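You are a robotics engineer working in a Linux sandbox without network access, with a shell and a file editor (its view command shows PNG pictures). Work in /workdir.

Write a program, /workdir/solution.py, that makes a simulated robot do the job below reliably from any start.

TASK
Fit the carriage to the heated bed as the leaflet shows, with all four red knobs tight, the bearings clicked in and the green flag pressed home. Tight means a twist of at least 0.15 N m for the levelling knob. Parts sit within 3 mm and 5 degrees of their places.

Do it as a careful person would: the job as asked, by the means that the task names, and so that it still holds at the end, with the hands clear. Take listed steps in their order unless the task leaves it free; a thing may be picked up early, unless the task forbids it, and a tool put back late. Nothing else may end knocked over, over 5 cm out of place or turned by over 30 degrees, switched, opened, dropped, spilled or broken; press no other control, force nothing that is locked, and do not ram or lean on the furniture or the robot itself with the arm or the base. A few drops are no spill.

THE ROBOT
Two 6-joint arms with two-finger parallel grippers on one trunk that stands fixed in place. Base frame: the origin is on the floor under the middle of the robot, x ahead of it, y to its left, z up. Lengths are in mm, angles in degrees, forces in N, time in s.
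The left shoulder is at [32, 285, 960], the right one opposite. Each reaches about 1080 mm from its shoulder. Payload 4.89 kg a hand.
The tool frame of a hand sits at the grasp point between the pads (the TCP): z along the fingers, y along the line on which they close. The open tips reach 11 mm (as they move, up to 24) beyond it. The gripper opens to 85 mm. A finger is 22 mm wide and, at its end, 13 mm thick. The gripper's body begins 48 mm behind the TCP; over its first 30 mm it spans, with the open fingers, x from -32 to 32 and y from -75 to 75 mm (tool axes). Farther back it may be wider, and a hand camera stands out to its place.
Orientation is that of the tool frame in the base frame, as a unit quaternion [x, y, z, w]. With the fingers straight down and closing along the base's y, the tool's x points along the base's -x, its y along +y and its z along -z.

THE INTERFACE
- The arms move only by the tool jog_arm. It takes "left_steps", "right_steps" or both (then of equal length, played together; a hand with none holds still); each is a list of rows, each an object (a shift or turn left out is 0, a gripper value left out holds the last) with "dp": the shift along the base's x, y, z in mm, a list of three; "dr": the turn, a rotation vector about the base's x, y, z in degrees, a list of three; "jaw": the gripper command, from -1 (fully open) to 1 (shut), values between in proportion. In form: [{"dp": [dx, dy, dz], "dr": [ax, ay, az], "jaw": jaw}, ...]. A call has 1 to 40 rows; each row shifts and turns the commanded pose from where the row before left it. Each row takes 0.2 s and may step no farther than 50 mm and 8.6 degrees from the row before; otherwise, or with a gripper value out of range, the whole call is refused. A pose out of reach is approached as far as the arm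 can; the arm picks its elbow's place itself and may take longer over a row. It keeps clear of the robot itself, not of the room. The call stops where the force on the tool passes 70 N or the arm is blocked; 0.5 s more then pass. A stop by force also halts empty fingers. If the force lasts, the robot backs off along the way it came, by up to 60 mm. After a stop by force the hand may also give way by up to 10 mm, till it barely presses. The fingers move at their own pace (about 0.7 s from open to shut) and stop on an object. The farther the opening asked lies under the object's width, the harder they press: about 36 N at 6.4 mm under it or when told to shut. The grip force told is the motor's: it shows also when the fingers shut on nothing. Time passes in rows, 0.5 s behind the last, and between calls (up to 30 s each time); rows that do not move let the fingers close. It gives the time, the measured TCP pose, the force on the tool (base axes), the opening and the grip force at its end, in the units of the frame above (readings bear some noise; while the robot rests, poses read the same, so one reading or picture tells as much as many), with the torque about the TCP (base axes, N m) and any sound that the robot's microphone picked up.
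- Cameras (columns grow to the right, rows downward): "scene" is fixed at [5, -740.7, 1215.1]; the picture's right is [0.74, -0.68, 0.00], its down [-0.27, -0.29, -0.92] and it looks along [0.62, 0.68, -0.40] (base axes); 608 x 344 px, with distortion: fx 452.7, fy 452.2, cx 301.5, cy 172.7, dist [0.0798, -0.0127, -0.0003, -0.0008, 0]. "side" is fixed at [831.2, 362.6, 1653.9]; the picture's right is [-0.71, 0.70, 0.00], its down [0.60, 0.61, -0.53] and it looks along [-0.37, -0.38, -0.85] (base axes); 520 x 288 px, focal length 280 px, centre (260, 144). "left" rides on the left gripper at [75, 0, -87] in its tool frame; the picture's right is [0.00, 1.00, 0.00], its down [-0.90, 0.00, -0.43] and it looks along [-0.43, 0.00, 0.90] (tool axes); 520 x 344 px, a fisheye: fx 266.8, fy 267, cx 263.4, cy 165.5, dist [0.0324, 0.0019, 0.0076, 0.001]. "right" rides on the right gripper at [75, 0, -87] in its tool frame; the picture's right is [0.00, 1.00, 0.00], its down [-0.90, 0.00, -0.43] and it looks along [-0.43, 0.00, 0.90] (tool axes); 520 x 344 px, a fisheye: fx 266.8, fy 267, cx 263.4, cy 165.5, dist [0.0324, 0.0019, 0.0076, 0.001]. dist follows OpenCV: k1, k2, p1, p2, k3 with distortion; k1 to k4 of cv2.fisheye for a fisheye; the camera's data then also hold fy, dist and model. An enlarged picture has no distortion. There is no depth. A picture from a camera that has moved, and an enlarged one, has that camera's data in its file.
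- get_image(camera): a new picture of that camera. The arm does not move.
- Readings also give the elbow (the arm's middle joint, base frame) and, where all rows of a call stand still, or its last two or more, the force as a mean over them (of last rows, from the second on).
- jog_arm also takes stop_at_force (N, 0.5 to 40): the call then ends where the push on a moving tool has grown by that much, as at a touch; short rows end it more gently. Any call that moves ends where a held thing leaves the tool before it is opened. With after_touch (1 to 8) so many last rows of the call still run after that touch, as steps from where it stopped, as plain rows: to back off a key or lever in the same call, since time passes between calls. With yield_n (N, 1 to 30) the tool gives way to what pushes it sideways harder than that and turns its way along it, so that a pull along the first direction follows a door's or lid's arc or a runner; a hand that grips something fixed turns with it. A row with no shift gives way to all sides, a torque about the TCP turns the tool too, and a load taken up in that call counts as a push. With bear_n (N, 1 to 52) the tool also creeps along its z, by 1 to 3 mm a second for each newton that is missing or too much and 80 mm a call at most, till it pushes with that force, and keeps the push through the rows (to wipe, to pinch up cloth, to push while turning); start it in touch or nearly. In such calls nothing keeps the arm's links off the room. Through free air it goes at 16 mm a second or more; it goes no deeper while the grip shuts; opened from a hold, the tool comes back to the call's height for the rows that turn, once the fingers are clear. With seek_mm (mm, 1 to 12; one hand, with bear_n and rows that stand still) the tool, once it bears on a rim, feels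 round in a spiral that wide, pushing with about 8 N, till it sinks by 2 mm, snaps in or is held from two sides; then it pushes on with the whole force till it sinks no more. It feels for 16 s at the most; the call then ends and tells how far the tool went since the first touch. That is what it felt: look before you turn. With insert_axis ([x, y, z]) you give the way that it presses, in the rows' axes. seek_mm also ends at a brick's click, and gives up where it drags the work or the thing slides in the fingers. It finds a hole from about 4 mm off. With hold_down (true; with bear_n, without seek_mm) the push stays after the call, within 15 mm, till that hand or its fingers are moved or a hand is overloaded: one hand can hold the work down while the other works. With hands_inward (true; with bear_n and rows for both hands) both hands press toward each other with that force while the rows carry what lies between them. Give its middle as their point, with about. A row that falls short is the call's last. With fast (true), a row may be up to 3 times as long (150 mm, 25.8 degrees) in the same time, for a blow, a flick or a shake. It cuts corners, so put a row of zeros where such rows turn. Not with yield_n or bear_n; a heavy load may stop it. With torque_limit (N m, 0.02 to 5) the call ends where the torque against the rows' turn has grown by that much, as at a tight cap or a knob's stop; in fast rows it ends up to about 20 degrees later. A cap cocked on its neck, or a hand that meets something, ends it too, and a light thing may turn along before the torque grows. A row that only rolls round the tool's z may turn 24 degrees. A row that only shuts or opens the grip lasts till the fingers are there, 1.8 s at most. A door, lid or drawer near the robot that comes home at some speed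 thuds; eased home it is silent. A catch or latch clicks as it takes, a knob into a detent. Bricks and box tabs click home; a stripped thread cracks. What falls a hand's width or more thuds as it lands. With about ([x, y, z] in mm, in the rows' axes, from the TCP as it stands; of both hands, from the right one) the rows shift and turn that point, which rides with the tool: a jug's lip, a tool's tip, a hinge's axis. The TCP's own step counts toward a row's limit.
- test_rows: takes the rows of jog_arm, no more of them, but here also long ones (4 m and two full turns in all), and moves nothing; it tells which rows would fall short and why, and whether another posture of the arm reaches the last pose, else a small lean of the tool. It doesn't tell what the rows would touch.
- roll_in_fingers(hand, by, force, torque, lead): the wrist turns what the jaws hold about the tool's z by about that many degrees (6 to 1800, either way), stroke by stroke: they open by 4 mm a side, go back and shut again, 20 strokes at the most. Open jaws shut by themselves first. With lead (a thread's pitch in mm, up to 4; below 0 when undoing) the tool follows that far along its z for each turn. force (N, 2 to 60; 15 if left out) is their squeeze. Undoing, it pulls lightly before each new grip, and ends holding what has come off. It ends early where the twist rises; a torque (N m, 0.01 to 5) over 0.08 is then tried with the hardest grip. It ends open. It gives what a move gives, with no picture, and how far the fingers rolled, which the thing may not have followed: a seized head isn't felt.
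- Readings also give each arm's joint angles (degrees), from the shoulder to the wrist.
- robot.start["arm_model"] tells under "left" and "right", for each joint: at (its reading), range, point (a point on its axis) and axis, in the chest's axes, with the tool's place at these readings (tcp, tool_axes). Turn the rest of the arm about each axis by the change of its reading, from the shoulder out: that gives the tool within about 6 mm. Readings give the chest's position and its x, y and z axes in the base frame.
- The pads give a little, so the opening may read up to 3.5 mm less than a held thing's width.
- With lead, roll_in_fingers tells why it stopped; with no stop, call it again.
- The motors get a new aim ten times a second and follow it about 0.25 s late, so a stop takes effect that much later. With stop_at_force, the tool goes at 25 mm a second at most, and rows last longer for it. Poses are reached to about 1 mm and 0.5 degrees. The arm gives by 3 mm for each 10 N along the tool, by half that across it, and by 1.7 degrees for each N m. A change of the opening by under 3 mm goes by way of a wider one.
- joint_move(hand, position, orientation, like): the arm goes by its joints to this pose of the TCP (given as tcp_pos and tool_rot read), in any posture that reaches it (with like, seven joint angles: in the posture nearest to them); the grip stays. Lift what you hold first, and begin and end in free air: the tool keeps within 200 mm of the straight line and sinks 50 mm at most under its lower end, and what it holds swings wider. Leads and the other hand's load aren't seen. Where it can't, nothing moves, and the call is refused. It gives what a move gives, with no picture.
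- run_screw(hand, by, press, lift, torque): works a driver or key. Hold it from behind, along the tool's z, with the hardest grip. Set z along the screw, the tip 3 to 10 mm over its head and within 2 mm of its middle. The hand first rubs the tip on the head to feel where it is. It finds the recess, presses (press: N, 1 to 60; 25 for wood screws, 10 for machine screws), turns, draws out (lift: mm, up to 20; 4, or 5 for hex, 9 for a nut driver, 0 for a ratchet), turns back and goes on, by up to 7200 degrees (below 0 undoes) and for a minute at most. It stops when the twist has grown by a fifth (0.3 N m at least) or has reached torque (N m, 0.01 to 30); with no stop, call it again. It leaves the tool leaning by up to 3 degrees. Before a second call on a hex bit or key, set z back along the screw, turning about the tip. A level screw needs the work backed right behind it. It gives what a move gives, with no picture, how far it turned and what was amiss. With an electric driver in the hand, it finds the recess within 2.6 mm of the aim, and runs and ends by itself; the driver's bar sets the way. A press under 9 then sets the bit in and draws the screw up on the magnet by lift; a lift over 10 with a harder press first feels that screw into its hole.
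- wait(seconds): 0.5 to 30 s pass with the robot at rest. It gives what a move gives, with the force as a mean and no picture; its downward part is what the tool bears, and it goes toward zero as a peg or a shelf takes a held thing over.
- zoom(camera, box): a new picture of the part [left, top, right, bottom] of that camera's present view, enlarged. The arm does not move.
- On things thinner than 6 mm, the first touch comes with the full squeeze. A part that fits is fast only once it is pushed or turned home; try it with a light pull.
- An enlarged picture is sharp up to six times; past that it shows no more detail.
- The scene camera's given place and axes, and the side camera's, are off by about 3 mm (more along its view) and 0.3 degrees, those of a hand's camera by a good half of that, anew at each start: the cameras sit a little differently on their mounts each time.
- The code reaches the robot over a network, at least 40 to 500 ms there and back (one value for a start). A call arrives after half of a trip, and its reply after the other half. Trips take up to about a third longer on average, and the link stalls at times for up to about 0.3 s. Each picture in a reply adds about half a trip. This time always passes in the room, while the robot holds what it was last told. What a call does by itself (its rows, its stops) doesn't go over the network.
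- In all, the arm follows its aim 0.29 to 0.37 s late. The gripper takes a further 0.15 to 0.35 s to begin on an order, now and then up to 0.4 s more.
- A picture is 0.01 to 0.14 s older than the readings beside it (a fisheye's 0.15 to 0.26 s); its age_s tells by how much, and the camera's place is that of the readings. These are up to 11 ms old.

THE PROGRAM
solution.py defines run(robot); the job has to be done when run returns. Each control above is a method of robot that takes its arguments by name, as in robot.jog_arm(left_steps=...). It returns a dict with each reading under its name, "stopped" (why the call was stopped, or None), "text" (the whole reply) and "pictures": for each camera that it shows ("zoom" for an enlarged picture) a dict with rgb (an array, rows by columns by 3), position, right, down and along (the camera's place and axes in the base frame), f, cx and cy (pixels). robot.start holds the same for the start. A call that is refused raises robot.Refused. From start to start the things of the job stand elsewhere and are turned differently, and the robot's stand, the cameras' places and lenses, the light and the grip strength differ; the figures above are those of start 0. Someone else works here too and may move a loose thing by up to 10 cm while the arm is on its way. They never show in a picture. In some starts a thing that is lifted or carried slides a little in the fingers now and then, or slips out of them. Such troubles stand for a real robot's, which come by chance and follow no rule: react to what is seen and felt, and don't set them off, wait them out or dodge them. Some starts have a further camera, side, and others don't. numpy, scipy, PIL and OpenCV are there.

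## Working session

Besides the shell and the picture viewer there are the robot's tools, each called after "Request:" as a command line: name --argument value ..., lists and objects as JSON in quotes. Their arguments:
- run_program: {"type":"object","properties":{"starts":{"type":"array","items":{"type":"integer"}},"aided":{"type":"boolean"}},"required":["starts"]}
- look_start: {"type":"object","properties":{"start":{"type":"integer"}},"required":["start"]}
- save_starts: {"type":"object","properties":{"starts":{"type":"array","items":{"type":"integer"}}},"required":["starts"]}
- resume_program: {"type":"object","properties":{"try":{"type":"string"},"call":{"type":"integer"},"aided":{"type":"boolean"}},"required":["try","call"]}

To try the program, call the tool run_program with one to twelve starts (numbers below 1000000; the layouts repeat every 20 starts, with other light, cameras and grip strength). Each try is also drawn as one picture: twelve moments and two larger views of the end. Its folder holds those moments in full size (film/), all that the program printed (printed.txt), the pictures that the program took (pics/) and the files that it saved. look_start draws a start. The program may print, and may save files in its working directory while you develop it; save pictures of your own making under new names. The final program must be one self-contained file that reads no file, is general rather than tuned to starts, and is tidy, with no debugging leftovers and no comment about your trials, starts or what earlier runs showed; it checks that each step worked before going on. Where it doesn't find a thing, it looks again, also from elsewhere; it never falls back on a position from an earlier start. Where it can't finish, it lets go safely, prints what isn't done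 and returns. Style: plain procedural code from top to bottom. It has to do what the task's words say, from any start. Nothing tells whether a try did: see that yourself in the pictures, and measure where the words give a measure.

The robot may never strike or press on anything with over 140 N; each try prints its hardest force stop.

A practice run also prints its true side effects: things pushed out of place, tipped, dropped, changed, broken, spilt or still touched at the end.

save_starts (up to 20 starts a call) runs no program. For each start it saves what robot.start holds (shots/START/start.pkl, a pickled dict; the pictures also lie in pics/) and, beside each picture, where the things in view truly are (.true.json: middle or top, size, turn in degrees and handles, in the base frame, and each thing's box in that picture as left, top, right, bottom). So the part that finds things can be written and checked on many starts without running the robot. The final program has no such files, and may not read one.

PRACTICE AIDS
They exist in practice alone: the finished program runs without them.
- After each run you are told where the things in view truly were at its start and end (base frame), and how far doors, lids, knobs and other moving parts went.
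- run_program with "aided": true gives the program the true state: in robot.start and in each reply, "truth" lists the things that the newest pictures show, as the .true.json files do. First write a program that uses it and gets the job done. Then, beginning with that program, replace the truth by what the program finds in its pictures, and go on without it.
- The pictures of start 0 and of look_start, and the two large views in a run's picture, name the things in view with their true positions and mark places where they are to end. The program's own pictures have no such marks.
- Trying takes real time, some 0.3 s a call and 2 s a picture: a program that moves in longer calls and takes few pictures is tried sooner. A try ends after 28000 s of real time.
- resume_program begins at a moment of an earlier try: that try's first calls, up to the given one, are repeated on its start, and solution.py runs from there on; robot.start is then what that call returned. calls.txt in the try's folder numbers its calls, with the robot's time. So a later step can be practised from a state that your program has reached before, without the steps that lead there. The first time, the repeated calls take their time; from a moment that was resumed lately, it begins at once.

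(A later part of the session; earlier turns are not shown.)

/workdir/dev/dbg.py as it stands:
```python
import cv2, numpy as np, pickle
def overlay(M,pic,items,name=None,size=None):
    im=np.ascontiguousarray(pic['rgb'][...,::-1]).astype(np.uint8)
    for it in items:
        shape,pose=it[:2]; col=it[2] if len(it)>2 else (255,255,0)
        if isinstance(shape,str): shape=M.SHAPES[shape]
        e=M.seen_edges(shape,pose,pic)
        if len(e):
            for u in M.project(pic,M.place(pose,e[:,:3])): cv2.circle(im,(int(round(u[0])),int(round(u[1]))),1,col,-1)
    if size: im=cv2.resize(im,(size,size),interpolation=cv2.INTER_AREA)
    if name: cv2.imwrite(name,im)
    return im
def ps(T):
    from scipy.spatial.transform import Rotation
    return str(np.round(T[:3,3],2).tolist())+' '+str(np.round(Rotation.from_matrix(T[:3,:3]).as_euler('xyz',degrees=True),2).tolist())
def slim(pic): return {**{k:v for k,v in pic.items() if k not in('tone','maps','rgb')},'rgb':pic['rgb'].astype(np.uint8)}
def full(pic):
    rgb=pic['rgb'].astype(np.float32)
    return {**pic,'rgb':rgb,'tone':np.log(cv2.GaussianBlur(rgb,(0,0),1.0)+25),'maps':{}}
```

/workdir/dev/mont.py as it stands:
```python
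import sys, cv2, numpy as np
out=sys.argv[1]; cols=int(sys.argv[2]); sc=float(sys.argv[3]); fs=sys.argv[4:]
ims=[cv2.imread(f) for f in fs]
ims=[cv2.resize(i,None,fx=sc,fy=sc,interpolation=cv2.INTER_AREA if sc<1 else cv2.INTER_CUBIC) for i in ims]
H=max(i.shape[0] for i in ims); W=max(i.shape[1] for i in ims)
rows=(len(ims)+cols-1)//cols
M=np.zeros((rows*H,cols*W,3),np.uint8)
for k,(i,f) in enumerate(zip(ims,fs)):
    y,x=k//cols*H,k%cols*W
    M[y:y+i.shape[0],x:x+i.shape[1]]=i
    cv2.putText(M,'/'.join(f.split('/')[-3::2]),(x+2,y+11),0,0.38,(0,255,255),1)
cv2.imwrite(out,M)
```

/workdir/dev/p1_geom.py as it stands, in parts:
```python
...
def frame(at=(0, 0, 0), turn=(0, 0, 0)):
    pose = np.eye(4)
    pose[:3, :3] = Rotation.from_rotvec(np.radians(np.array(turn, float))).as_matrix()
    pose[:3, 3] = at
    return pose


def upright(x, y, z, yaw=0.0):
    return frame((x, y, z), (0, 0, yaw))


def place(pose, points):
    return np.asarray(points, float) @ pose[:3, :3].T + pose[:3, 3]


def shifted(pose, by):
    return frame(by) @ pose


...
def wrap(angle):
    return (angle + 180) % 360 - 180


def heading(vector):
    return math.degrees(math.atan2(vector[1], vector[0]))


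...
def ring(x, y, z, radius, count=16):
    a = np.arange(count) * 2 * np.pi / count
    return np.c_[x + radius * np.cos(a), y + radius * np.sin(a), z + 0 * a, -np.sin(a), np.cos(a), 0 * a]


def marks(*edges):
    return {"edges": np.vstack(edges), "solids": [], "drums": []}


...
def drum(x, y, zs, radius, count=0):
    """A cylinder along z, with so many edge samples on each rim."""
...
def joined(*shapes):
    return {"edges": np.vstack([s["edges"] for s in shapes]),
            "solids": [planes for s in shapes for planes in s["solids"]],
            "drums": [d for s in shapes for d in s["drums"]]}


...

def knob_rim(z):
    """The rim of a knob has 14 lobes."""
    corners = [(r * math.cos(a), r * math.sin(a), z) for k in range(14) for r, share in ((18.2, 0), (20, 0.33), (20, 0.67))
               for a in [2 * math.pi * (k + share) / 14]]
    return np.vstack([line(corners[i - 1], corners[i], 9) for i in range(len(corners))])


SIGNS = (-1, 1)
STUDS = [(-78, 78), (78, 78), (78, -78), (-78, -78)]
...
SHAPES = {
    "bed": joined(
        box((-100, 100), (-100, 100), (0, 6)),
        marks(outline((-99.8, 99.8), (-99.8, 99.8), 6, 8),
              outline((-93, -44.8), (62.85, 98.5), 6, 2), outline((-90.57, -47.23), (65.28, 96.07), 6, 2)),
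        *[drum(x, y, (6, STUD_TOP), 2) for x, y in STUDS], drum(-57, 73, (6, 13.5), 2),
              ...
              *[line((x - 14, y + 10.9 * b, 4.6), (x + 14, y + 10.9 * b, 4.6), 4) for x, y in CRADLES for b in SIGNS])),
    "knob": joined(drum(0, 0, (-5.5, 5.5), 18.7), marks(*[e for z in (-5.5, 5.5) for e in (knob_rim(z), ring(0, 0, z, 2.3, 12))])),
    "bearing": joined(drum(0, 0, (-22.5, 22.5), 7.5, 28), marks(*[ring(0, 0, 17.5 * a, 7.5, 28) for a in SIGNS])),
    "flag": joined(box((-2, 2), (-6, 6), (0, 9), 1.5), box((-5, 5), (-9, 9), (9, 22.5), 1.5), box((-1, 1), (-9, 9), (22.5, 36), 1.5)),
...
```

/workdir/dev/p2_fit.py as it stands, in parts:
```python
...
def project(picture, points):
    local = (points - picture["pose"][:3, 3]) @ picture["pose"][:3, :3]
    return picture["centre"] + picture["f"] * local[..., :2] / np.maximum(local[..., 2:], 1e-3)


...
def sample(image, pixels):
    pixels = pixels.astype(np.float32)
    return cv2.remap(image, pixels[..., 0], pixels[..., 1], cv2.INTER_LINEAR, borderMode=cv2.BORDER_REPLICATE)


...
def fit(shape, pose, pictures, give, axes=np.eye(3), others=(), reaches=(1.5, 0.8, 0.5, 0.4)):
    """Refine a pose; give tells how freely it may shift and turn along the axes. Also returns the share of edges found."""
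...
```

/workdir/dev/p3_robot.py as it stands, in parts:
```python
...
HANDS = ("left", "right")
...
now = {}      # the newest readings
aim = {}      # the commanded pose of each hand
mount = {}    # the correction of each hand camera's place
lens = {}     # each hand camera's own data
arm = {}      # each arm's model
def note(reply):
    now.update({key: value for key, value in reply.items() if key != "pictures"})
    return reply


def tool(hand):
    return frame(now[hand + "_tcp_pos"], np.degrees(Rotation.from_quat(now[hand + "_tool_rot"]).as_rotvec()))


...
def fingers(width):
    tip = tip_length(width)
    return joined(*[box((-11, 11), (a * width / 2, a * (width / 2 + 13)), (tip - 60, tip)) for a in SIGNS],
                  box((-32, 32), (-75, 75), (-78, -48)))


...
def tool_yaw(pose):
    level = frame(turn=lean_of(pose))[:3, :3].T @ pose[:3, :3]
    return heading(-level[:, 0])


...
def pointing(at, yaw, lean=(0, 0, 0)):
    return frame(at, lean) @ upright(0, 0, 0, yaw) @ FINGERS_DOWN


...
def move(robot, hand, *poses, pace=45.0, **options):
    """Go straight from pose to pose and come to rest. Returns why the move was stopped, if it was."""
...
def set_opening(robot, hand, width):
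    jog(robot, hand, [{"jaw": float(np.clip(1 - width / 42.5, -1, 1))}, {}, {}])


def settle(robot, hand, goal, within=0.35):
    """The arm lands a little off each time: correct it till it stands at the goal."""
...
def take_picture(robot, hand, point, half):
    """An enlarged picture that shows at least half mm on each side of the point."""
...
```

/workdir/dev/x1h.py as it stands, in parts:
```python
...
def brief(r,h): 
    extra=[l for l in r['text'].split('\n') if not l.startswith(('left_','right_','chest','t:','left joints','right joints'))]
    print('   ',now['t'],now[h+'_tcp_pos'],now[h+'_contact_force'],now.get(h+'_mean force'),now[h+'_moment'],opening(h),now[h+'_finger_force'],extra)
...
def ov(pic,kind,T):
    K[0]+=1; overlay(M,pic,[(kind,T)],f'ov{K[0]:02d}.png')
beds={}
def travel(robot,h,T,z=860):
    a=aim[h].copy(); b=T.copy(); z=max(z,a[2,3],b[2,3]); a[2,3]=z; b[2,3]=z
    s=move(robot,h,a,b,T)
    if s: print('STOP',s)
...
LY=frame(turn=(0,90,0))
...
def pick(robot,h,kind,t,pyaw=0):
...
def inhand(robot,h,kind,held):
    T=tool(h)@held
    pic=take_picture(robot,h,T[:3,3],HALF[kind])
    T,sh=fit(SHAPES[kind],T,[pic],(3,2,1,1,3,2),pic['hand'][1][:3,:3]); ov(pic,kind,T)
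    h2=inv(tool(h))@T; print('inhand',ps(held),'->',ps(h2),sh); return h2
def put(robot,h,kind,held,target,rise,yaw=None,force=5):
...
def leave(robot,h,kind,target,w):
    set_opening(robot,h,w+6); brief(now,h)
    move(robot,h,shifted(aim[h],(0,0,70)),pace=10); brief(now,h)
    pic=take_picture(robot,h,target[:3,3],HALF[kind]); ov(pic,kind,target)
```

View /tmp/t1.png

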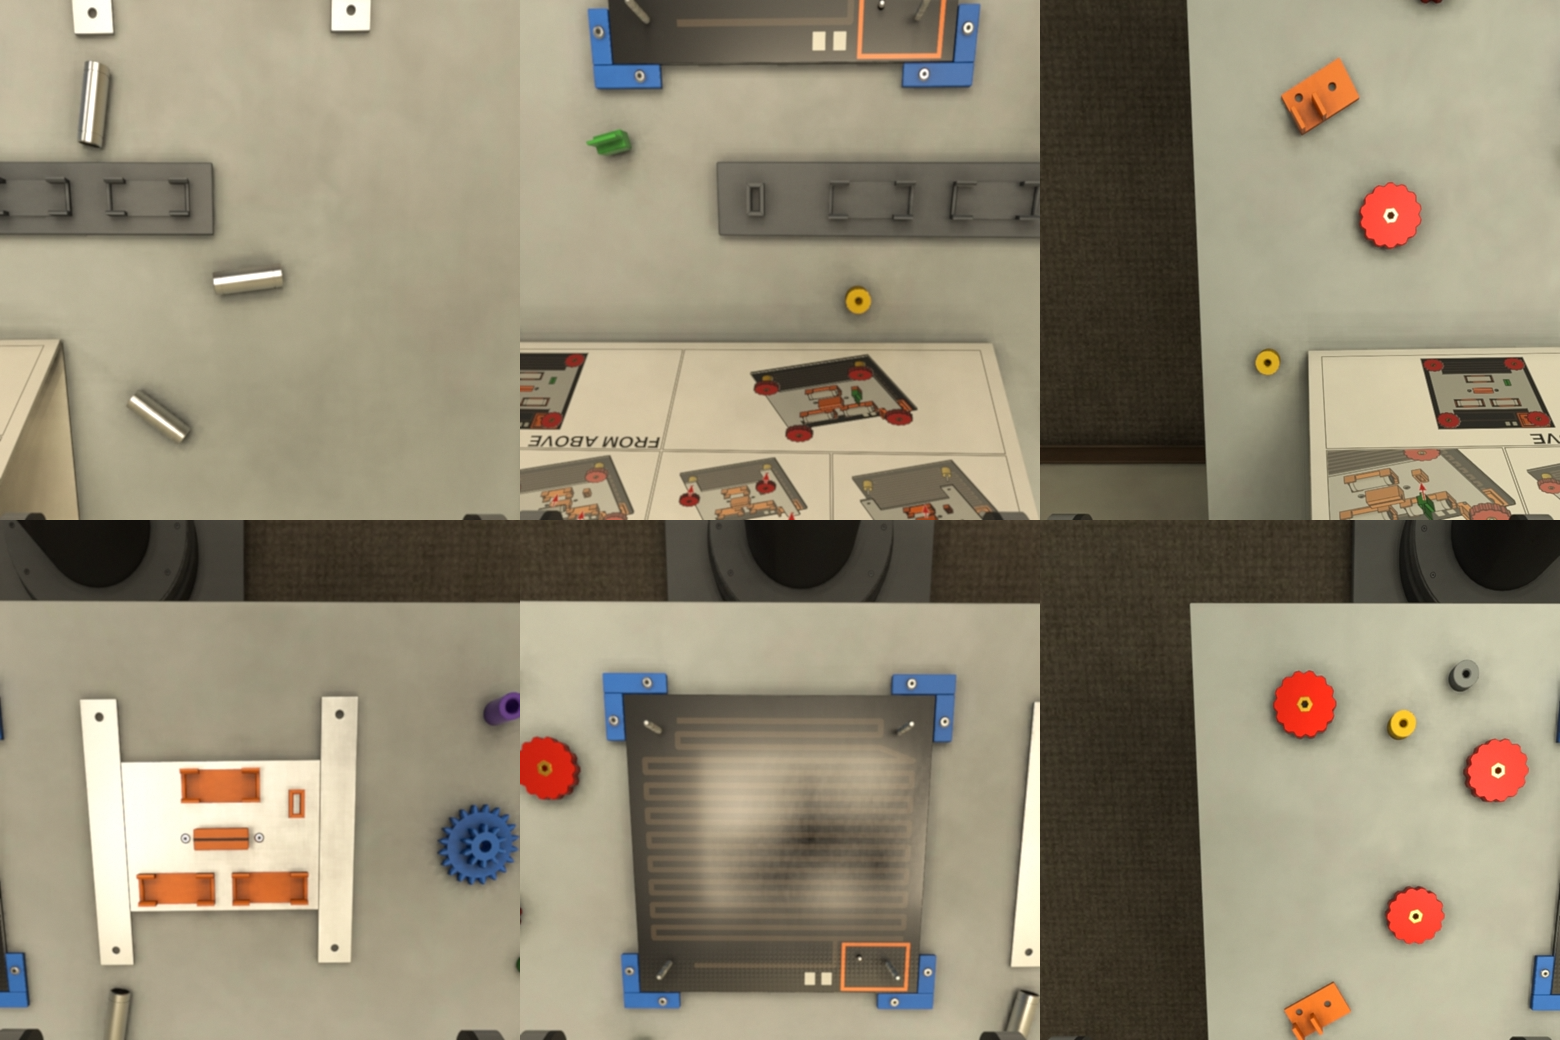

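View /tmp/t13.png

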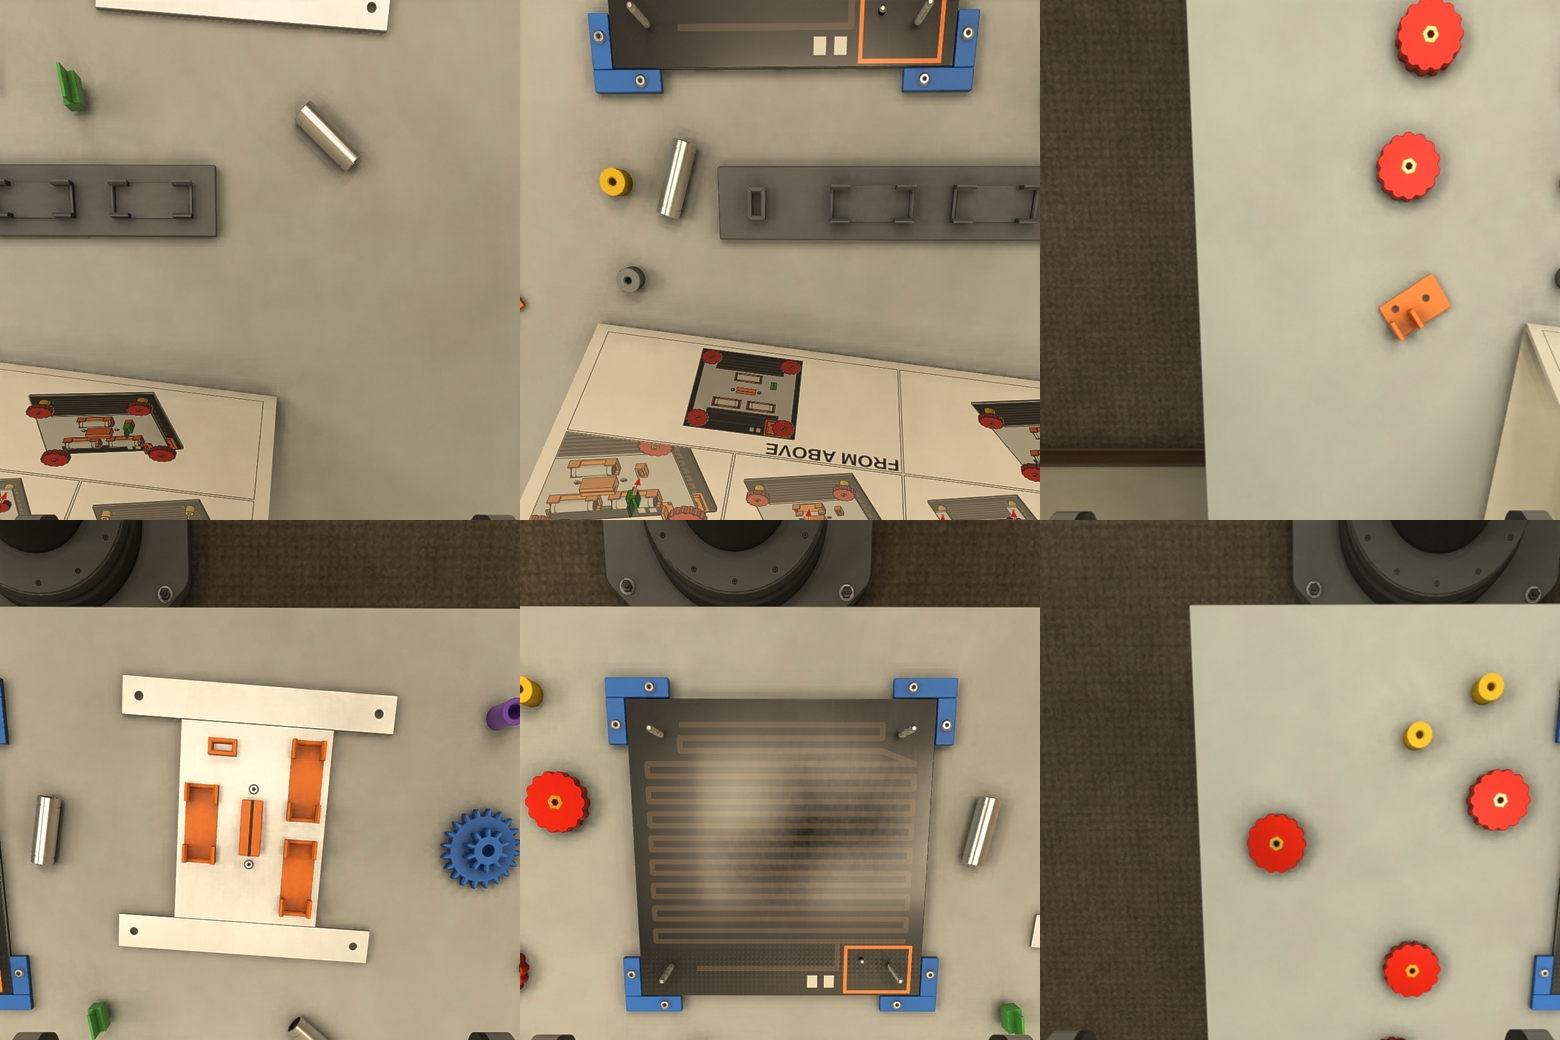

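```bash
cd /workdir && cat > dev/lay.py <<'E'
import json,glob,pickle,numpy as np,math
def truth(s):
    out=[]
    for f in sorted(glob.glob(f'/workdir/shots/{s}/pics/*.true.json'))+sorted(glob.glob(f'/workdir/runs/009_start{s}/pics/*.true.json')):
        d=json.load(open(f)); d=d['things'] if isinstance(d,dict) else d
        for t in d:
            if not any(o['name']==t['name'] and np.linalg.norm(np.subtract(o['centre'],t['centre']))<6 for o in out): out.append(t)
    return out
if __name__=='__main__':
    for s in range(20):
        T=truth(s); g=lambda n:[t for t in T if n in t['name']]
        b=g('heated bed'); r=g('rest'); l=[t for t in T if 'leaflet' in t['name']]
        line=f'{s} n={len(T)} '
        if b:
            b=b[0]; a=math.radians(b['yaw']); R=np.array([[math.cos(a),-math.sin(a)],[math.sin(a),math.cos(a)]])
            rel=lambda t:(np.round(R.T@(np.array(t['centre'][:2])-b['centre'][:2])).tolist(),t['yaw']-b['yaw'])
            line+=f"bed {b['centre'][:2]} {b['yaw']} rest {[rel(t) for t in r]} leaf {[(t['name'],)+rel(t) for t in l]}"
        else: line+=f"rest {[(t['centre'],t['yaw']) for t in r]} leaf {[(t['centre'],t['yaw']) for t in l]}"
        print(line, [(t['name'][-7:],t['tilt'],t['foot_top_z']) for t in T if t['tilt'] or t['foot_top_z'][0]>741])
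    print({t['name'] for s in range(20) for t in truth(s)})
E
python3 dev/lay.py; python3 - <<'E'
import pickle
st=pickle.load(open('/workdir/shots/0/start.pkl','rb')); print(st.keys()); print(st['arm_model']['left'])
E
```

```text
0 n=16 bed [445.0, 20.0] -90.0 rest [([-105.0, 175.0], 0.0)] leaf [] [('op flag', 0, [748.0, 784.0])]
1 n=16 rest [([620.0, 75.0, 749.0], -90.0)] leaf [([809.0, -94.0, 873.0], -89.0)] []
2 n=16 rest [([570.0, 175.0, 749.0], -90.0)] leaf [([755.0, 179.0, 873.0], -91.0)] []
3 n=16 rest [([520.0, 75.0, 749.0], -90.0)] leaf [([705.0, -138.0, 873.0], -92.0)] []
4 n=16 rest [([534.0, 87.0, 749.0], -89.0)] leaf [([711.0, -137.0, 873.0], -101.0)] [('bearing', 82, [739.0, 756.0])]
5 n=16 rest [([546.0, 23.0, 749.0], -82.0)] leaf [([731.0, -93.0, 873.0], -97.0)] [('bearing', 61, [737.0, 758.0])]
6 n=16 bed [647.0, 159.0] -135.0 rest [([-105.0, 175.0], 0.0)] leaf [] []
7 n=16 bed [445.0, 70.0] -90.0 rest [([-105.0, 175.0], 0.0)] leaf [] [('bearing', 87, [740.0, 761.0]), ('op flag', 0, [746.0, 782.0])]
8 n=16 bed [576.0, 88.0] -135.0 rest [] leaf [('bed leaflet', [-9.0, 381.0], -12.0)] [('bearing', 17, [740.0, 767.0])]
9 n=16 rest [([620.0, 175.0, 749.0], -90.0)] leaf [([794.0, 195.0, 873.0], -90.0)] []
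10 n=16 bed [445.0, 20.0] -90.0 rest [([-105.0, 175.0], 0.0)] leaf [] []
11 n=16 rest [([620.0, 125.0, 749.0], -90.0)] leaf [([769.0, 102.0, 873.0], -88.0)] []
12 n=16 bed [495.0, -30.0] -90.0 rest [([-105.0, 175.0], 0.0)] leaf [] []
13 n=16 rest [([670.0, 175.0, 749.0], -90.0)] leaf [([868.0, 140.0, 873.0], -97.0)] [('bearing', 100, [739.0, 756.0])]
14 n=16 rest [([570.0, 125.0, 749.0], -90.0)] leaf [([781.0, 33.0, 873.0], -79.0)] [('bearing', 166, [739.0, 757.0]), ('bearing', 106, [738.0, 757.0]), ('bearing', 177, [740.0, 755.0])]
15 n=16 rest [([620.0, 84.0, 749.0], -82.0)] leaf [([783.0, 72.0, 873.0], -89.0)] [('bearing', 9, [740.0, 762.0]), ('bearing', 0, [748.0, 763.0])]
16 n=16 rest [([570.0, 125.0, 749.0], -90.0)] leaf [([771.0, 53.0, 873.0], -88.0)] []
17 n=16 bed [495.0, 20.0] -90.0 rest [([-75.0, 181.0], 5.0)] leaf [] [('bearing', 28, [738.0, 764.0])]
18 n=16 rest [([629.0, 121.0, 749.0], -92.0)] leaf [([779.0, -5.0, 873.0], -89.0)] [('bearing', 90, [740.0, 755.0])]
19 n=16 rest [([560.0, -66.0, 749.0], -89.0)] leaf [([747.0, -40.0, 873.0], -91.0)] [('bearing', 0, [746.0, 761.0]), ('bearing', 0, [748.0, 763.0])]
{'short spacer', 'bed leaflet', 'strain relief', 'bed carriage', 'end stop flag', 'bearing rest', 'heated bed', 'levelling knob', 'long spacer', 'linear bearing'}
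dict_keys(['stopped', 'text', 't', 'left_tcp_pos', 'left_tool_rot', 'left_contact_force', 'left_moment', 'left_grip_width', 'left_finger_force', 'left_joint angles', 'left_elbow', 'right_tcp_pos', 'right_tool_rot', 'right_contact_force', 'right_moment', 'right_grip_width', 'right_finger_force', 'right_joint angles', 'right_elbow', 'chest position', 'chest axes', 'pictures', 'arm_model'])
{'at': [11.74, 6.45, 0.0, 107.21, 113.66, 90.0, 11.77], 'range': [[-170.0, 170.0], [-95.0, 112.0], [0.0, 0.0], [2.0, 164.0], [-66.0, 273.0], [-170.0, 170.0], [-175.0, 175.0]], 'point': [[60.0, 420.0, 0.0], [31.9, 284.9, 0.0], [31.9, 284.9, 0.0], [105.4, 403.4, 422.3], [456.9, 330.3, 265.0], [431.0, 206.0, 265.0], [528.9, 185.6, 165.0]], 'axis': [[0.0, 0.0, -1.0], [0.2035, 0.9791, 0.0], [0.0, 0.0, 0.0], [0.2035, 0.9791, 0.0], [-0.2035, -0.9791, 0.0], [0.9791, -0.2035, 0.0], [0.0, 0.0001, 1.0]], 'slides': [False, False, False, False, False, False, False], 'tcp': [528.9, 185.6, 22.9], 'tool_axes': [[-1.0, -0.0004, 0.0], [-0.0004, 1.0, -0.0001], [0.0, -0.0001, -1.0]]}
```

```bash
cd /workdir && python3 dev/mont.py /tmp/m.png 3 1.0 runs/011_start0/ov01.png runs/011_start0/ov03.png runs/011_start0/ov04.png runs/011_start0/ov05.png runs/011_start0/ov07.png runs/011_start0/ov08.png
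```

```text
(no output)
```

View /tmp/m.png

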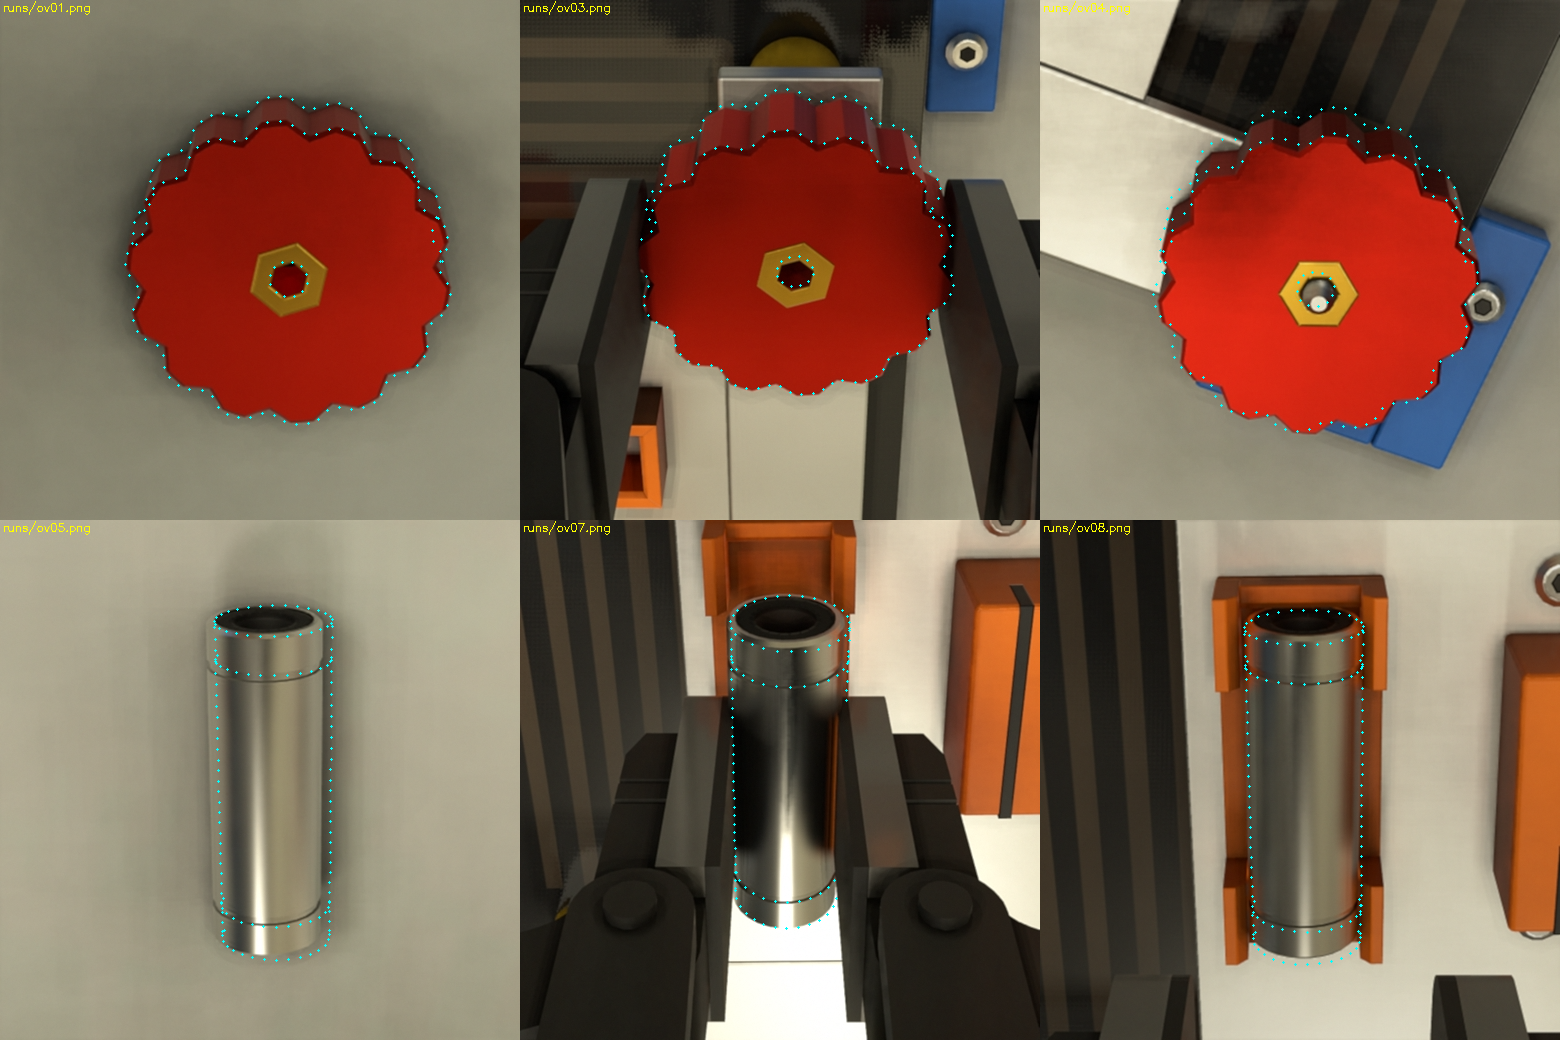

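```bash
cd /workdir && ls runs/011_start0/pics | tail -45 | tr '\n' ' '; ls runs/011_start0/pics/*zoom.json | tail -14; cat $(ls runs/011_start0/pics/*zoom.json | tail -1)
```

```text
239_zoom.json 239_zoom.png 245_zoom.json 245_zoom.png 247_zoom.json 247_zoom.png 293_zoom.json 293_zoom.png 296_zoom.json 296_zoom.png 303_zoom.json 303_zoom.png 305_zoom.json 305_zoom.png 338_zoom.json 338_zoom.png 341_zoom.json 341_zoom.png 348_zoom.json 348_zoom.png 350_zoom.json 350_zoom.png 385_zoom.json 385_zoom.png runs/011_start0/pics/239_zoom.json
runs/011_start0/pics/245_zoom.json
runs/011_start0/pics/247_zoom.json
runs/011_start0/pics/293_zoom.json
runs/011_start0/pics/296_zoom.json
runs/011_start0/pics/303_zoom.json
runs/011_start0/pics/305_zoom.json
runs/011_start0/pics/338_zoom.json
runs/011_start0/pics/341_zoom.json
runs/011_start0/pics/348_zoom.json
runs/011_start0/pics/350_zoom.json
runs/011_start0/pics/385_zoom.json
{"position": [345.7, 70.2, 958.8], "right": [-0.0005, 1.0, -0.0077], "down": [0.8919, 0.0039, 0.4522], "along": [0.4523, -0.0066, -0.8919], "f": 1890.1, "cx": 255.8, "cy": 415.8, "age_s": 0.195}
```

```bash
cd /workdir && cat dev/p1_geom.py dev/p2_fit.py dev/p3_robot.py > /tmp/M.py && cat > /tmp/k.py <<'E'
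import sys; sys.path[:0]=['/tmp','/workdir/dev']
import M, json, pickle, cv2, numpy as np
from M import *
from dbg import *
b,m,a,held=pickle.load(open('/workdir/dev/st1.pkl','rb'))
def load(n):
    z=json.load(open(f'/workdir/runs/011_start0/pics/{n}_zoom.json')); rgb=cv2.imread(f'/workdir/runs/011_start0/pics/{n}_zoom.png')[...,::-1]
    pose=frame(z['position']); pose[:3,:3]=Rotation.from_matrix(np.c_[z['right'],z['down'],z['along']]).as_matrix()
    return full({'rgb':rgb,'pose':pose@m['right'],'f':z['f'],'centre':np.array([z['cx'],z['cy']]),'hand':(fingers(80),frame((0,0,2000)))})
def rect(p,T,half,res=20):
    g=np.stack(np.meshgrid(np.arange(-half*res,half*res)/res,np.arange(-half*res,half*res)/res),-1)
    P=place(T,np.concatenate([g,0*g[...,:1]],-1)); return sample(p['rgb'],project(p,P))
p=load(239); T=upright(384.11,-188.02,750.64,18.1)
im=rect(p,T,22)
im=np.ascontiguousarray(im[...,::-1]).astype(np.uint8)
for e in knob_rim(0): cv2.circle(im,(int((e[0]+22)*20),int((e[1]+22)*20)),2,(255,255,0),-1)
for r in (2.3,4,4.6): cv2.circle(im,(440,440),int(r*20),(255,255,0),1)
p=load(296); T=upright(614.63,-109.1,747.14+7.5,106.2)
im2=np.ascontiguousarray(cv2.resize(p['rgb'][40:480,40:480],(880,880),interpolation=cv2.INTER_CUBIC)[...,::-1]).clip(0,255).astype(np.uint8)
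cv2.imwrite('/tmp/m.png',np.hstack([im,im2]))
E
python3 /tmp/k.py; ls runs/011_start0/pics | head -30 | tr '\n' ' '
```

```text
239_zoom.json 239_zoom.png 245_zoom.json 245_zoom.png 247_zoom.json 247_zoom.png 293_zoom.json 293_zoom.png 296_zoom.json 296_zoom.png 303_zoom.json 303_zoom.png 305_zoom.json 305_zoom.png 338_zoom.json 338_zoom.png 341_zoom.json 341_zoom.png 348_zoom.json 348_zoom.png 350_zoom.json 350_zoom.png 385_zoom.json 385_zoom.png 
```

View /tmp/m.png

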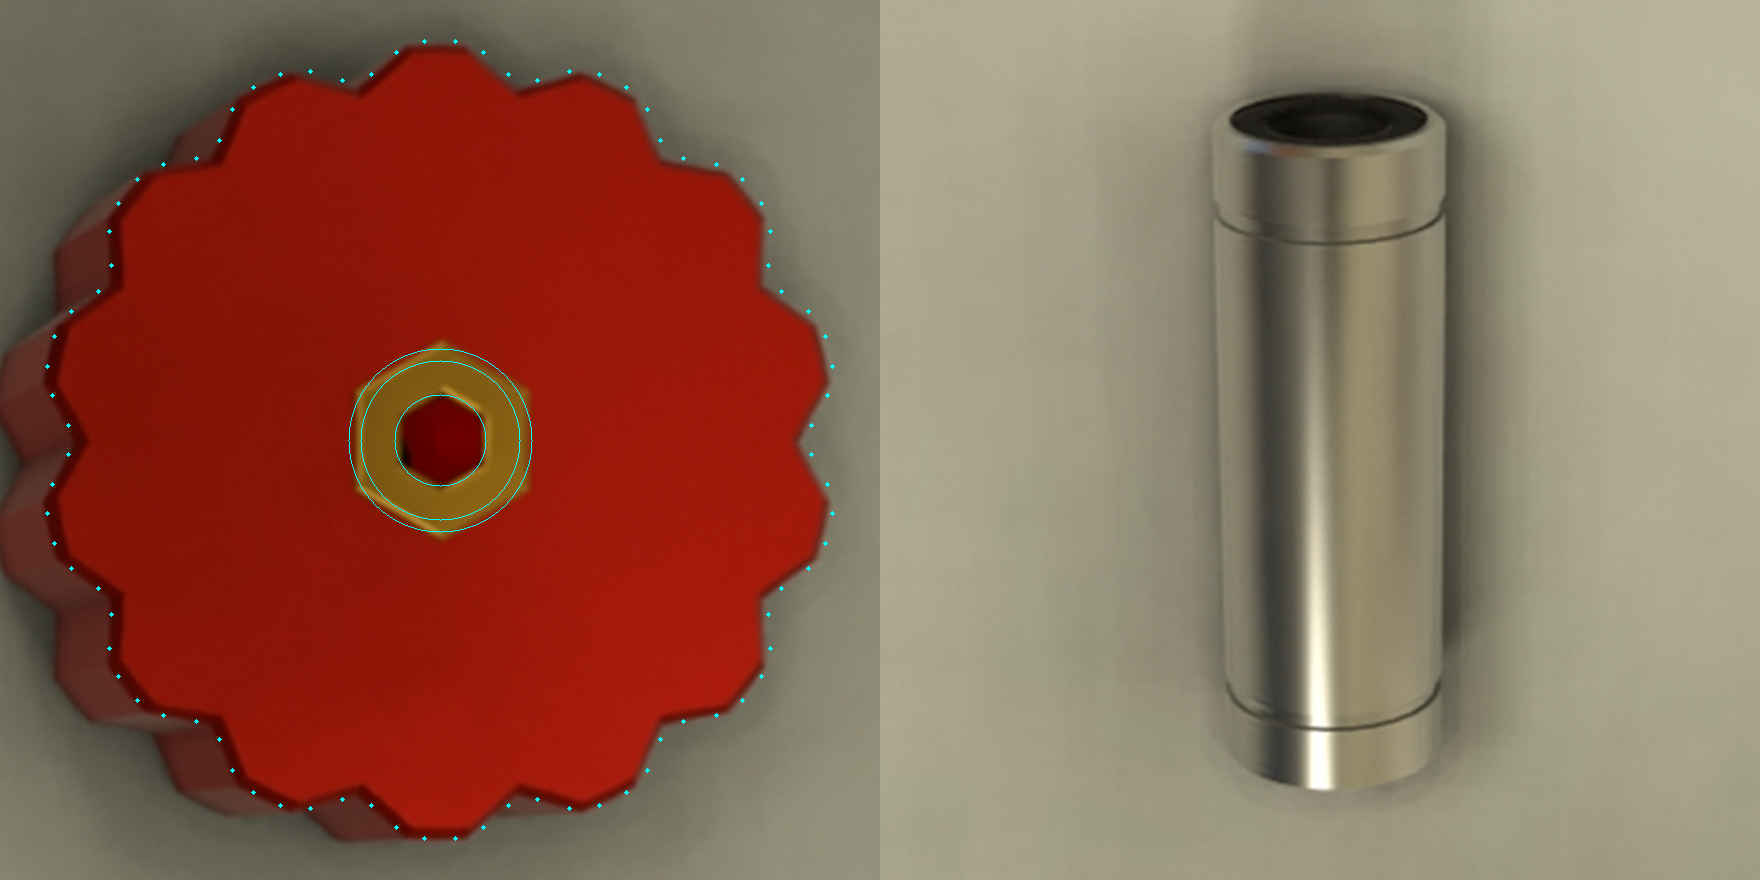

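```bash
cd /workdir && python3 - <<'E'
s=open('dev/p1_geom.py').read()
s=s.replace('''def knob_rim(z):
    """The rim of a knob has 14 lobes."""
    corners = [(r * math.cos(a), r * math.sin(a), z) for k in range(14) for r, share in ((18.2, 0), (20, 0.33), (20, 0.67))''','''def knob_rim(z, radius):
    """The rim of a knob has 14 lobes."""
    corners = [(r * math.cos(a), r * math.sin(a), z) for k in range(14)
               for r, share in ((radius - 1.8, 0), (radius, 0.33), (radius, 0.67))''')
s=s.replace('''marks(*[e for z in (-5.5, 5.5) for e in (knob_rim(z), ring(0, 0, z, 2.3, 12))])),''','''marks(knob_rim(5.5, 19.55), knob_rim(-5, 20), ring(0, 0, 5.5, 2.25, 12))),''')
s=s.replace('''"knob": joined(drum(0, 0, (-5.5, 5.5), 18.7),''','''"knob": joined(drum(0, 0, (-5.5, 5.5), 18.5),''')
s=s.replace('''joined(drum(0, 0, (-22.5, 22.5), 7.5, 28), marks(*[ring(0, 0, 17.5 * a, 7.5, 28) for a in SIGNS])),''','''joined(drum(0, 0, (-22, 22), 7.5, 28),
                      marks(*[ring(0, 0, z * a, radius, 28) for a in SIGNS for z, radius in ((17.5, 7.5), (22.5, 6.3))])),''')
open('dev/p1_geom.py','w').write(s)
E
cat > dev/x3.py <<'E'
def step(robot,h,dz,G,**o):
    move(robot,h,shifted(aim[h],(0,0,dz)),**o); print('   left %.2f aim %.2f'%(tool(h)[2,3]-G[2,3],aim[h][2,3]-G[2,3]),np.round(tool(h)[:2,3]-G[:2,3],1),now[h+'_mean force'],[l[:60] for l in now['text'].split('\n') if l.startswith(('heard','stopped'))])
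    return now[h+'_mean force'][2]
def pull(robot,h,G):
    print('pull')
    for k in range(8):
        step(robot,h,1.5,G)
        if 'pop' in now['text'] or tool(h)[2,3]-G[2,3]>4: break
def run(robot):
    note(robot.start)
    st=pickle.load(open('/workdir/shots/0/start.pkl','rb'))
    b,m,a,held=pickle.load(open('/workdir/dev/st1.pkl','rb'))
    beds.update(b); mount.update(m); aim.update(a)
    for h in HANDS: lens[h]=st['pictures'][h]; arm[h]=st['arm_model'][h]
    h='right'; B=beds[h]; aim[h]=tool(h); print(ps(B))
    import json
    tr=json.load(open('/workdir/shots/0/pics/000_scene.true.json')); tr=tr['things'] if isinstance(tr,dict) else tr
    get=lambda n:[t for t in tr if t['name']==n]
    move(robot,h,shifted(aim[h],(0,0,50)))
    bs=sorted(get('linear bearing'),key=lambda t:t['centre'][1])
    held=pick(robot,h,'bearing',bs[0])
    t=B@upright(0,-34,36.5)@LY
    yaw=heading(B[:3,0]); 
    ax=(tool(h)@held)[:3,2]; off=wrap(2*(heading(ax)-tool_yaw(tool(h))))/2
    G=put(robot,h,'bearing',held,t,16,yaw-off,8)
    pull(robot,h,G); print('re-press')
    step(robot,h,-10,G,pace=1.5,stop_at_force=8); pull(robot,h,G)
    print('out and in'); step(robot,h,15,G); settle(robot,h,shifted(G,(0,0,16)))
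    step(robot,h,-22,G,pace=1.5,stop_at_force=12); pull(robot,h,G)
    print('leave loose'); set_opening(robot,h,21); brief(now,h); step(robot,h,30,G)
    pic=take_picture(robot,h,t[:3,3],34); T,sh=fit(SHAPES['bearing'],t,[pic],(.3,.3,3,.01,.01,.01)); print(ps(inv(B)@T),sh); ov(pic,'bearing',T)
    set_opening(robot,h,0); P=pointing(place(B,(0,-34,44+24.2)),yaw); settle(robot,h,shifted(P,(0,0,10)))
    print('tip press'); step(robot,h,-16,P,pace=1.5,stop_at_force=12); step(robot,h,30,P); set_opening(robot,h,21)
    pic=take_picture(robot,h,t[:3,3],34); T,sh=fit(SHAPES['bearing'],t,[pic],(.3,.3,3,.01,.01,.01)); print(ps(inv(B)@T),sh); ov(pic,'bearing',T)
    settle(robot,h,shifted(G,(0,0,15))); step(robot,h,-15,G,pace=3); set_opening(robot,h,0); pull(robot,h,G); step(robot,h,-10,G,pace=1.5,stop_at_force=8)
    leave(robot,h,'bearing',t,15)
    sp=dict(get('short spacer')[0]); 
    kind='knob'; held=pick(robot,h,kind,get('levelling knob')[0])
    t=B@upright(*STUDS[3],38); G=pointing((0,0,0),0); G=shifted(G,t[:3,3]-(G@held)[:3,3])
    travel(robot,h,shifted(G,(0,0,14)),850)
    for dx,dy in ((0.7,0),(0,1.3),(-2,1),(1,-3)):
        print('offset',dx,dy); settle(robot,h,shifted(G,(dx,dy,14)))
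        step(robot,h,-18,G,pace=1.5,stop_at_force=10)
        if tool(h)[2,3]-G[2,3]>3:
            r=note(robot.jog_arm(right_steps=[{}]*3,bear_n=10,seek_mm=4)); brief(r,h); aim[h]=tool(h); step(robot,h,0,G)
        step(robot,h,G[2,3]+15-aim[h][2,3],G,pace=4)
        held=inhand(robot,h,kind,held)
E
cat dev/p1_geom.py dev/p2_fit.py dev/p3_robot.py dev/x1h.py dev/x3.py > solution.py
```

```text
(no output)
```

Request:
resume_program --try "008_start0" --call 197 --aided true

```text
start 0: the program ran to its end; ended at 576 s after 124 calls; force stops 0; side effects: hb wheel0 is still touched; picture: runs/012_start0/film.png
truly, at the start (base frame, mm): strain relief middle [566.0, 245.0, 748.0], turned -90.0 degrees; short spacer middle [669.0, -126.0, 747.0], turned -117.0 degrees; long spacer middle [332.0, -199.0, 749.0], turned 62.0 degrees; long spacer middle [422.0, -113.0, 749.0], turned 120.0 degrees; long spacer middle [477.0, -297.0, 749.0], turned 11.0 degrees; bed carriage middle [435.0, 270.0, 751.0], turned 175.0 degrees; linear bearing middle [688.0, 282.0, 747.0], turned -78.0 degrees; linear bearing middle [613.0, -110.0, 747.0], turned 106.0 degrees; linear bearing middle [671.0, -15.0, 747.0], turned -84.0 degrees; levelling knob middle [383.0, -188.0, 745.0], turned 18.0 degrees; levelling knob middle [402.0, -267.0, 745.0], turned 31.0 degrees; levelling knob middle [491.0, -191.0, 745.0], turned 167.0 degrees; levelling knob middle [598.0, -298.0, 745.0], turned -42.0 degrees; end stop flag middle [624.0, 83.0, 766.0], turned -165.0 degrees; bearing rest middle [620.0, 125.0, 749.0], turned -90.0 degrees; heated bed middle [445.0, 20.0, 761.0], turned -90.0 degrees
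truly, at the end (base frame, mm): strain relief middle [523.0, 89.0, 758.0], turned -90.0 degrees; short spacer middle [704.0, -67.0, 747.0], turned -124.0 degrees; long spacer middle [522.0, -58.0, 757.0], turned 49.0 degrees; long spacer middle [367.0, -58.0, 767.0], turned 91.0 degrees; long spacer middle [366.0, 98.0, 769.0], turned -9.0 degrees; bed carriage middle [445.0, 20.0, 783.0], turned -90.0 degrees; linear bearing middle [688.0, 282.0, 747.0], turned -78.0 degrees; linear bearing middle [412.0, 20.0, 788.0], turned 90.0 degrees; linear bearing middle [671.0, -15.0, 747.0], turned -84.0 degrees; levelling knob middle [367.0, 97.0, 792.0], turned 13.0 degrees; levelling knob middle [402.0, -267.0, 745.0], turned 31.0 degrees; levelling knob middle [491.0, -191.0, 745.0], turned 167.0 degrees; levelling knob middle [598.0, -298.0, 745.0], turned -42.0 degrees; end stop flag middle [624.0, 83.0, 766.0], turned -165.0 degrees; heated bed middle [444.0, 20.0, 769.0], turned -90.0 degrees; bearing rest middle [620.0, 125.0, 749.0], turned -90.0 degrees
 [0.46, 0.04, -2.96] []
   left -0.86 aim -2.84 [ 0.2 -0.7] [-1.18, -0.99, 4.4] []
    467.7 [410.9, 19.0, 794.9] [0.0, 0.3, 0.8] [-0.08, 0.11, 0.01] [-0.02, -0.02, 0.01] 21.5 0.0 []
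    470.3 [409.8, 19.1, 863.3] [0.3, -0.9, -0.4] [-0.16, 0.06, -0.03] [0.0, -0.01, -0.01] 21.5 0.0 []
knob [384.06, -187.76, 745.14] [0.0, 0.0, 17.99] 0.730235755443573 0.9103448275862069
None
    494.0 [384.3, -188.3, 764.1] [-0.9, -0.1, 2.8] [-0.31, -0.06, 1.91] [-0.05, 0.01, 0.01] 39.8 35.3 []
    496.2 [384.9, -187.7, 832.9] [-1.6, 0.1, 0.0] [-0.22, -0.21, 0.02] [0.01, 0.01, -0.01] 39.8 35.4 []
inhand [0.28, 0.47, 18.96] [179.82, -0.18, 162.01] -> [0.27, -0.42, 19.51] [-179.89, -0.44, 162.06] 0.8951048951048951
offset 0.7 0
   left -0.99 aim -2.55 [-0.   0.2] [-0.76, -1.31, 6.88] []
   left 14.01 aim 15.00 [-0.   0.3] [0.04, 0.2, -0.17] []
inhand [0.27, -0.42, 19.51] [-179.89, -0.44, 162.06] -> [0.41, -0.28, 19.38] [179.93, 0.89, 162.43] 0.7394366197183099
offset 0 1.3
   left -0.89 aim -3.32 [ 0.3 -0.3] [-1.71, -1.39, 6.81] []
   left 14.61 aim 15.00 [0.6 0.2] [-0.22, 0.23, -0.4] []
inhand [0.41, -0.28, 19.38] [179.93, 0.89, 162.43] -> [0.29, -0.42, 19.5] [179.96, 1.23, 162.59] 0.75
offset -2 1
   left 6.91 aim 6.91 [-0.8  0.2] [-0.3, 0.03, -0.13] ['stopped in row 9 (right hand): the force on the tool changed']
    547.9 [368.9, 97.1, 795.9] [0.2, 0.3, 0.2] [1.01, -1.63, 6.14] [0.05, 0.05, 0.0] 39.3 35.1 ['the right tool went since the first touch: [1.9, -1.5, -0.5]', 'stopped in row 3 (right hand): it sank and bears again, or is held from two sides; the commanded pose is now the measured one']
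   left -1.29 aim -1.29 [ 1.1 -1.2] [1.32, 0.48, -0.07] []
   left 12.81 aim 15.00 [ 1.3 -1.8] [0.72, -0.63, -6.31] []
inhand [0.29, -0.42, 19.5] [179.96, 1.23, 162.59] -> [0.08, -0.07, 19.64] [-179.44, -0.41, 164.63] 0.6643356643356644
offset 1 -3
   left 4.41 aim 4.41 [ 0.1 -2.4] [0.1, 0.5, -4.98] ['stopped in row 12 (right hand): the force on the tool change']
    571.5 [369.3, 97.5, 795.5] [0.1, 0.6, 1.5] [-1.65, 0.0, 7.22] [0.03, -0.04, 0.01] 39.3 35.4 ['the right tool went since the first touch: [1.1, 1.4, -5.9]', 'stopped in row 3 (right hand): it sank and bears again, or is held from two sides; the commanded pose is now the measured one']
   left -1.69 aim -1.69 [ 1.5 -0.9] [0.07, 0.21, 0.07] []
   left 12.71 aim 15.00 [ 1.3 -1.2] [1.69, -1.09, -6.49] []
inhand [0.08, -0.07, 19.64] [-179.44, -0.41, 164.63] -> [0.23, -0.14, 19.74] [-179.11, -1.37, 166.29] 0.7272727272727273
```

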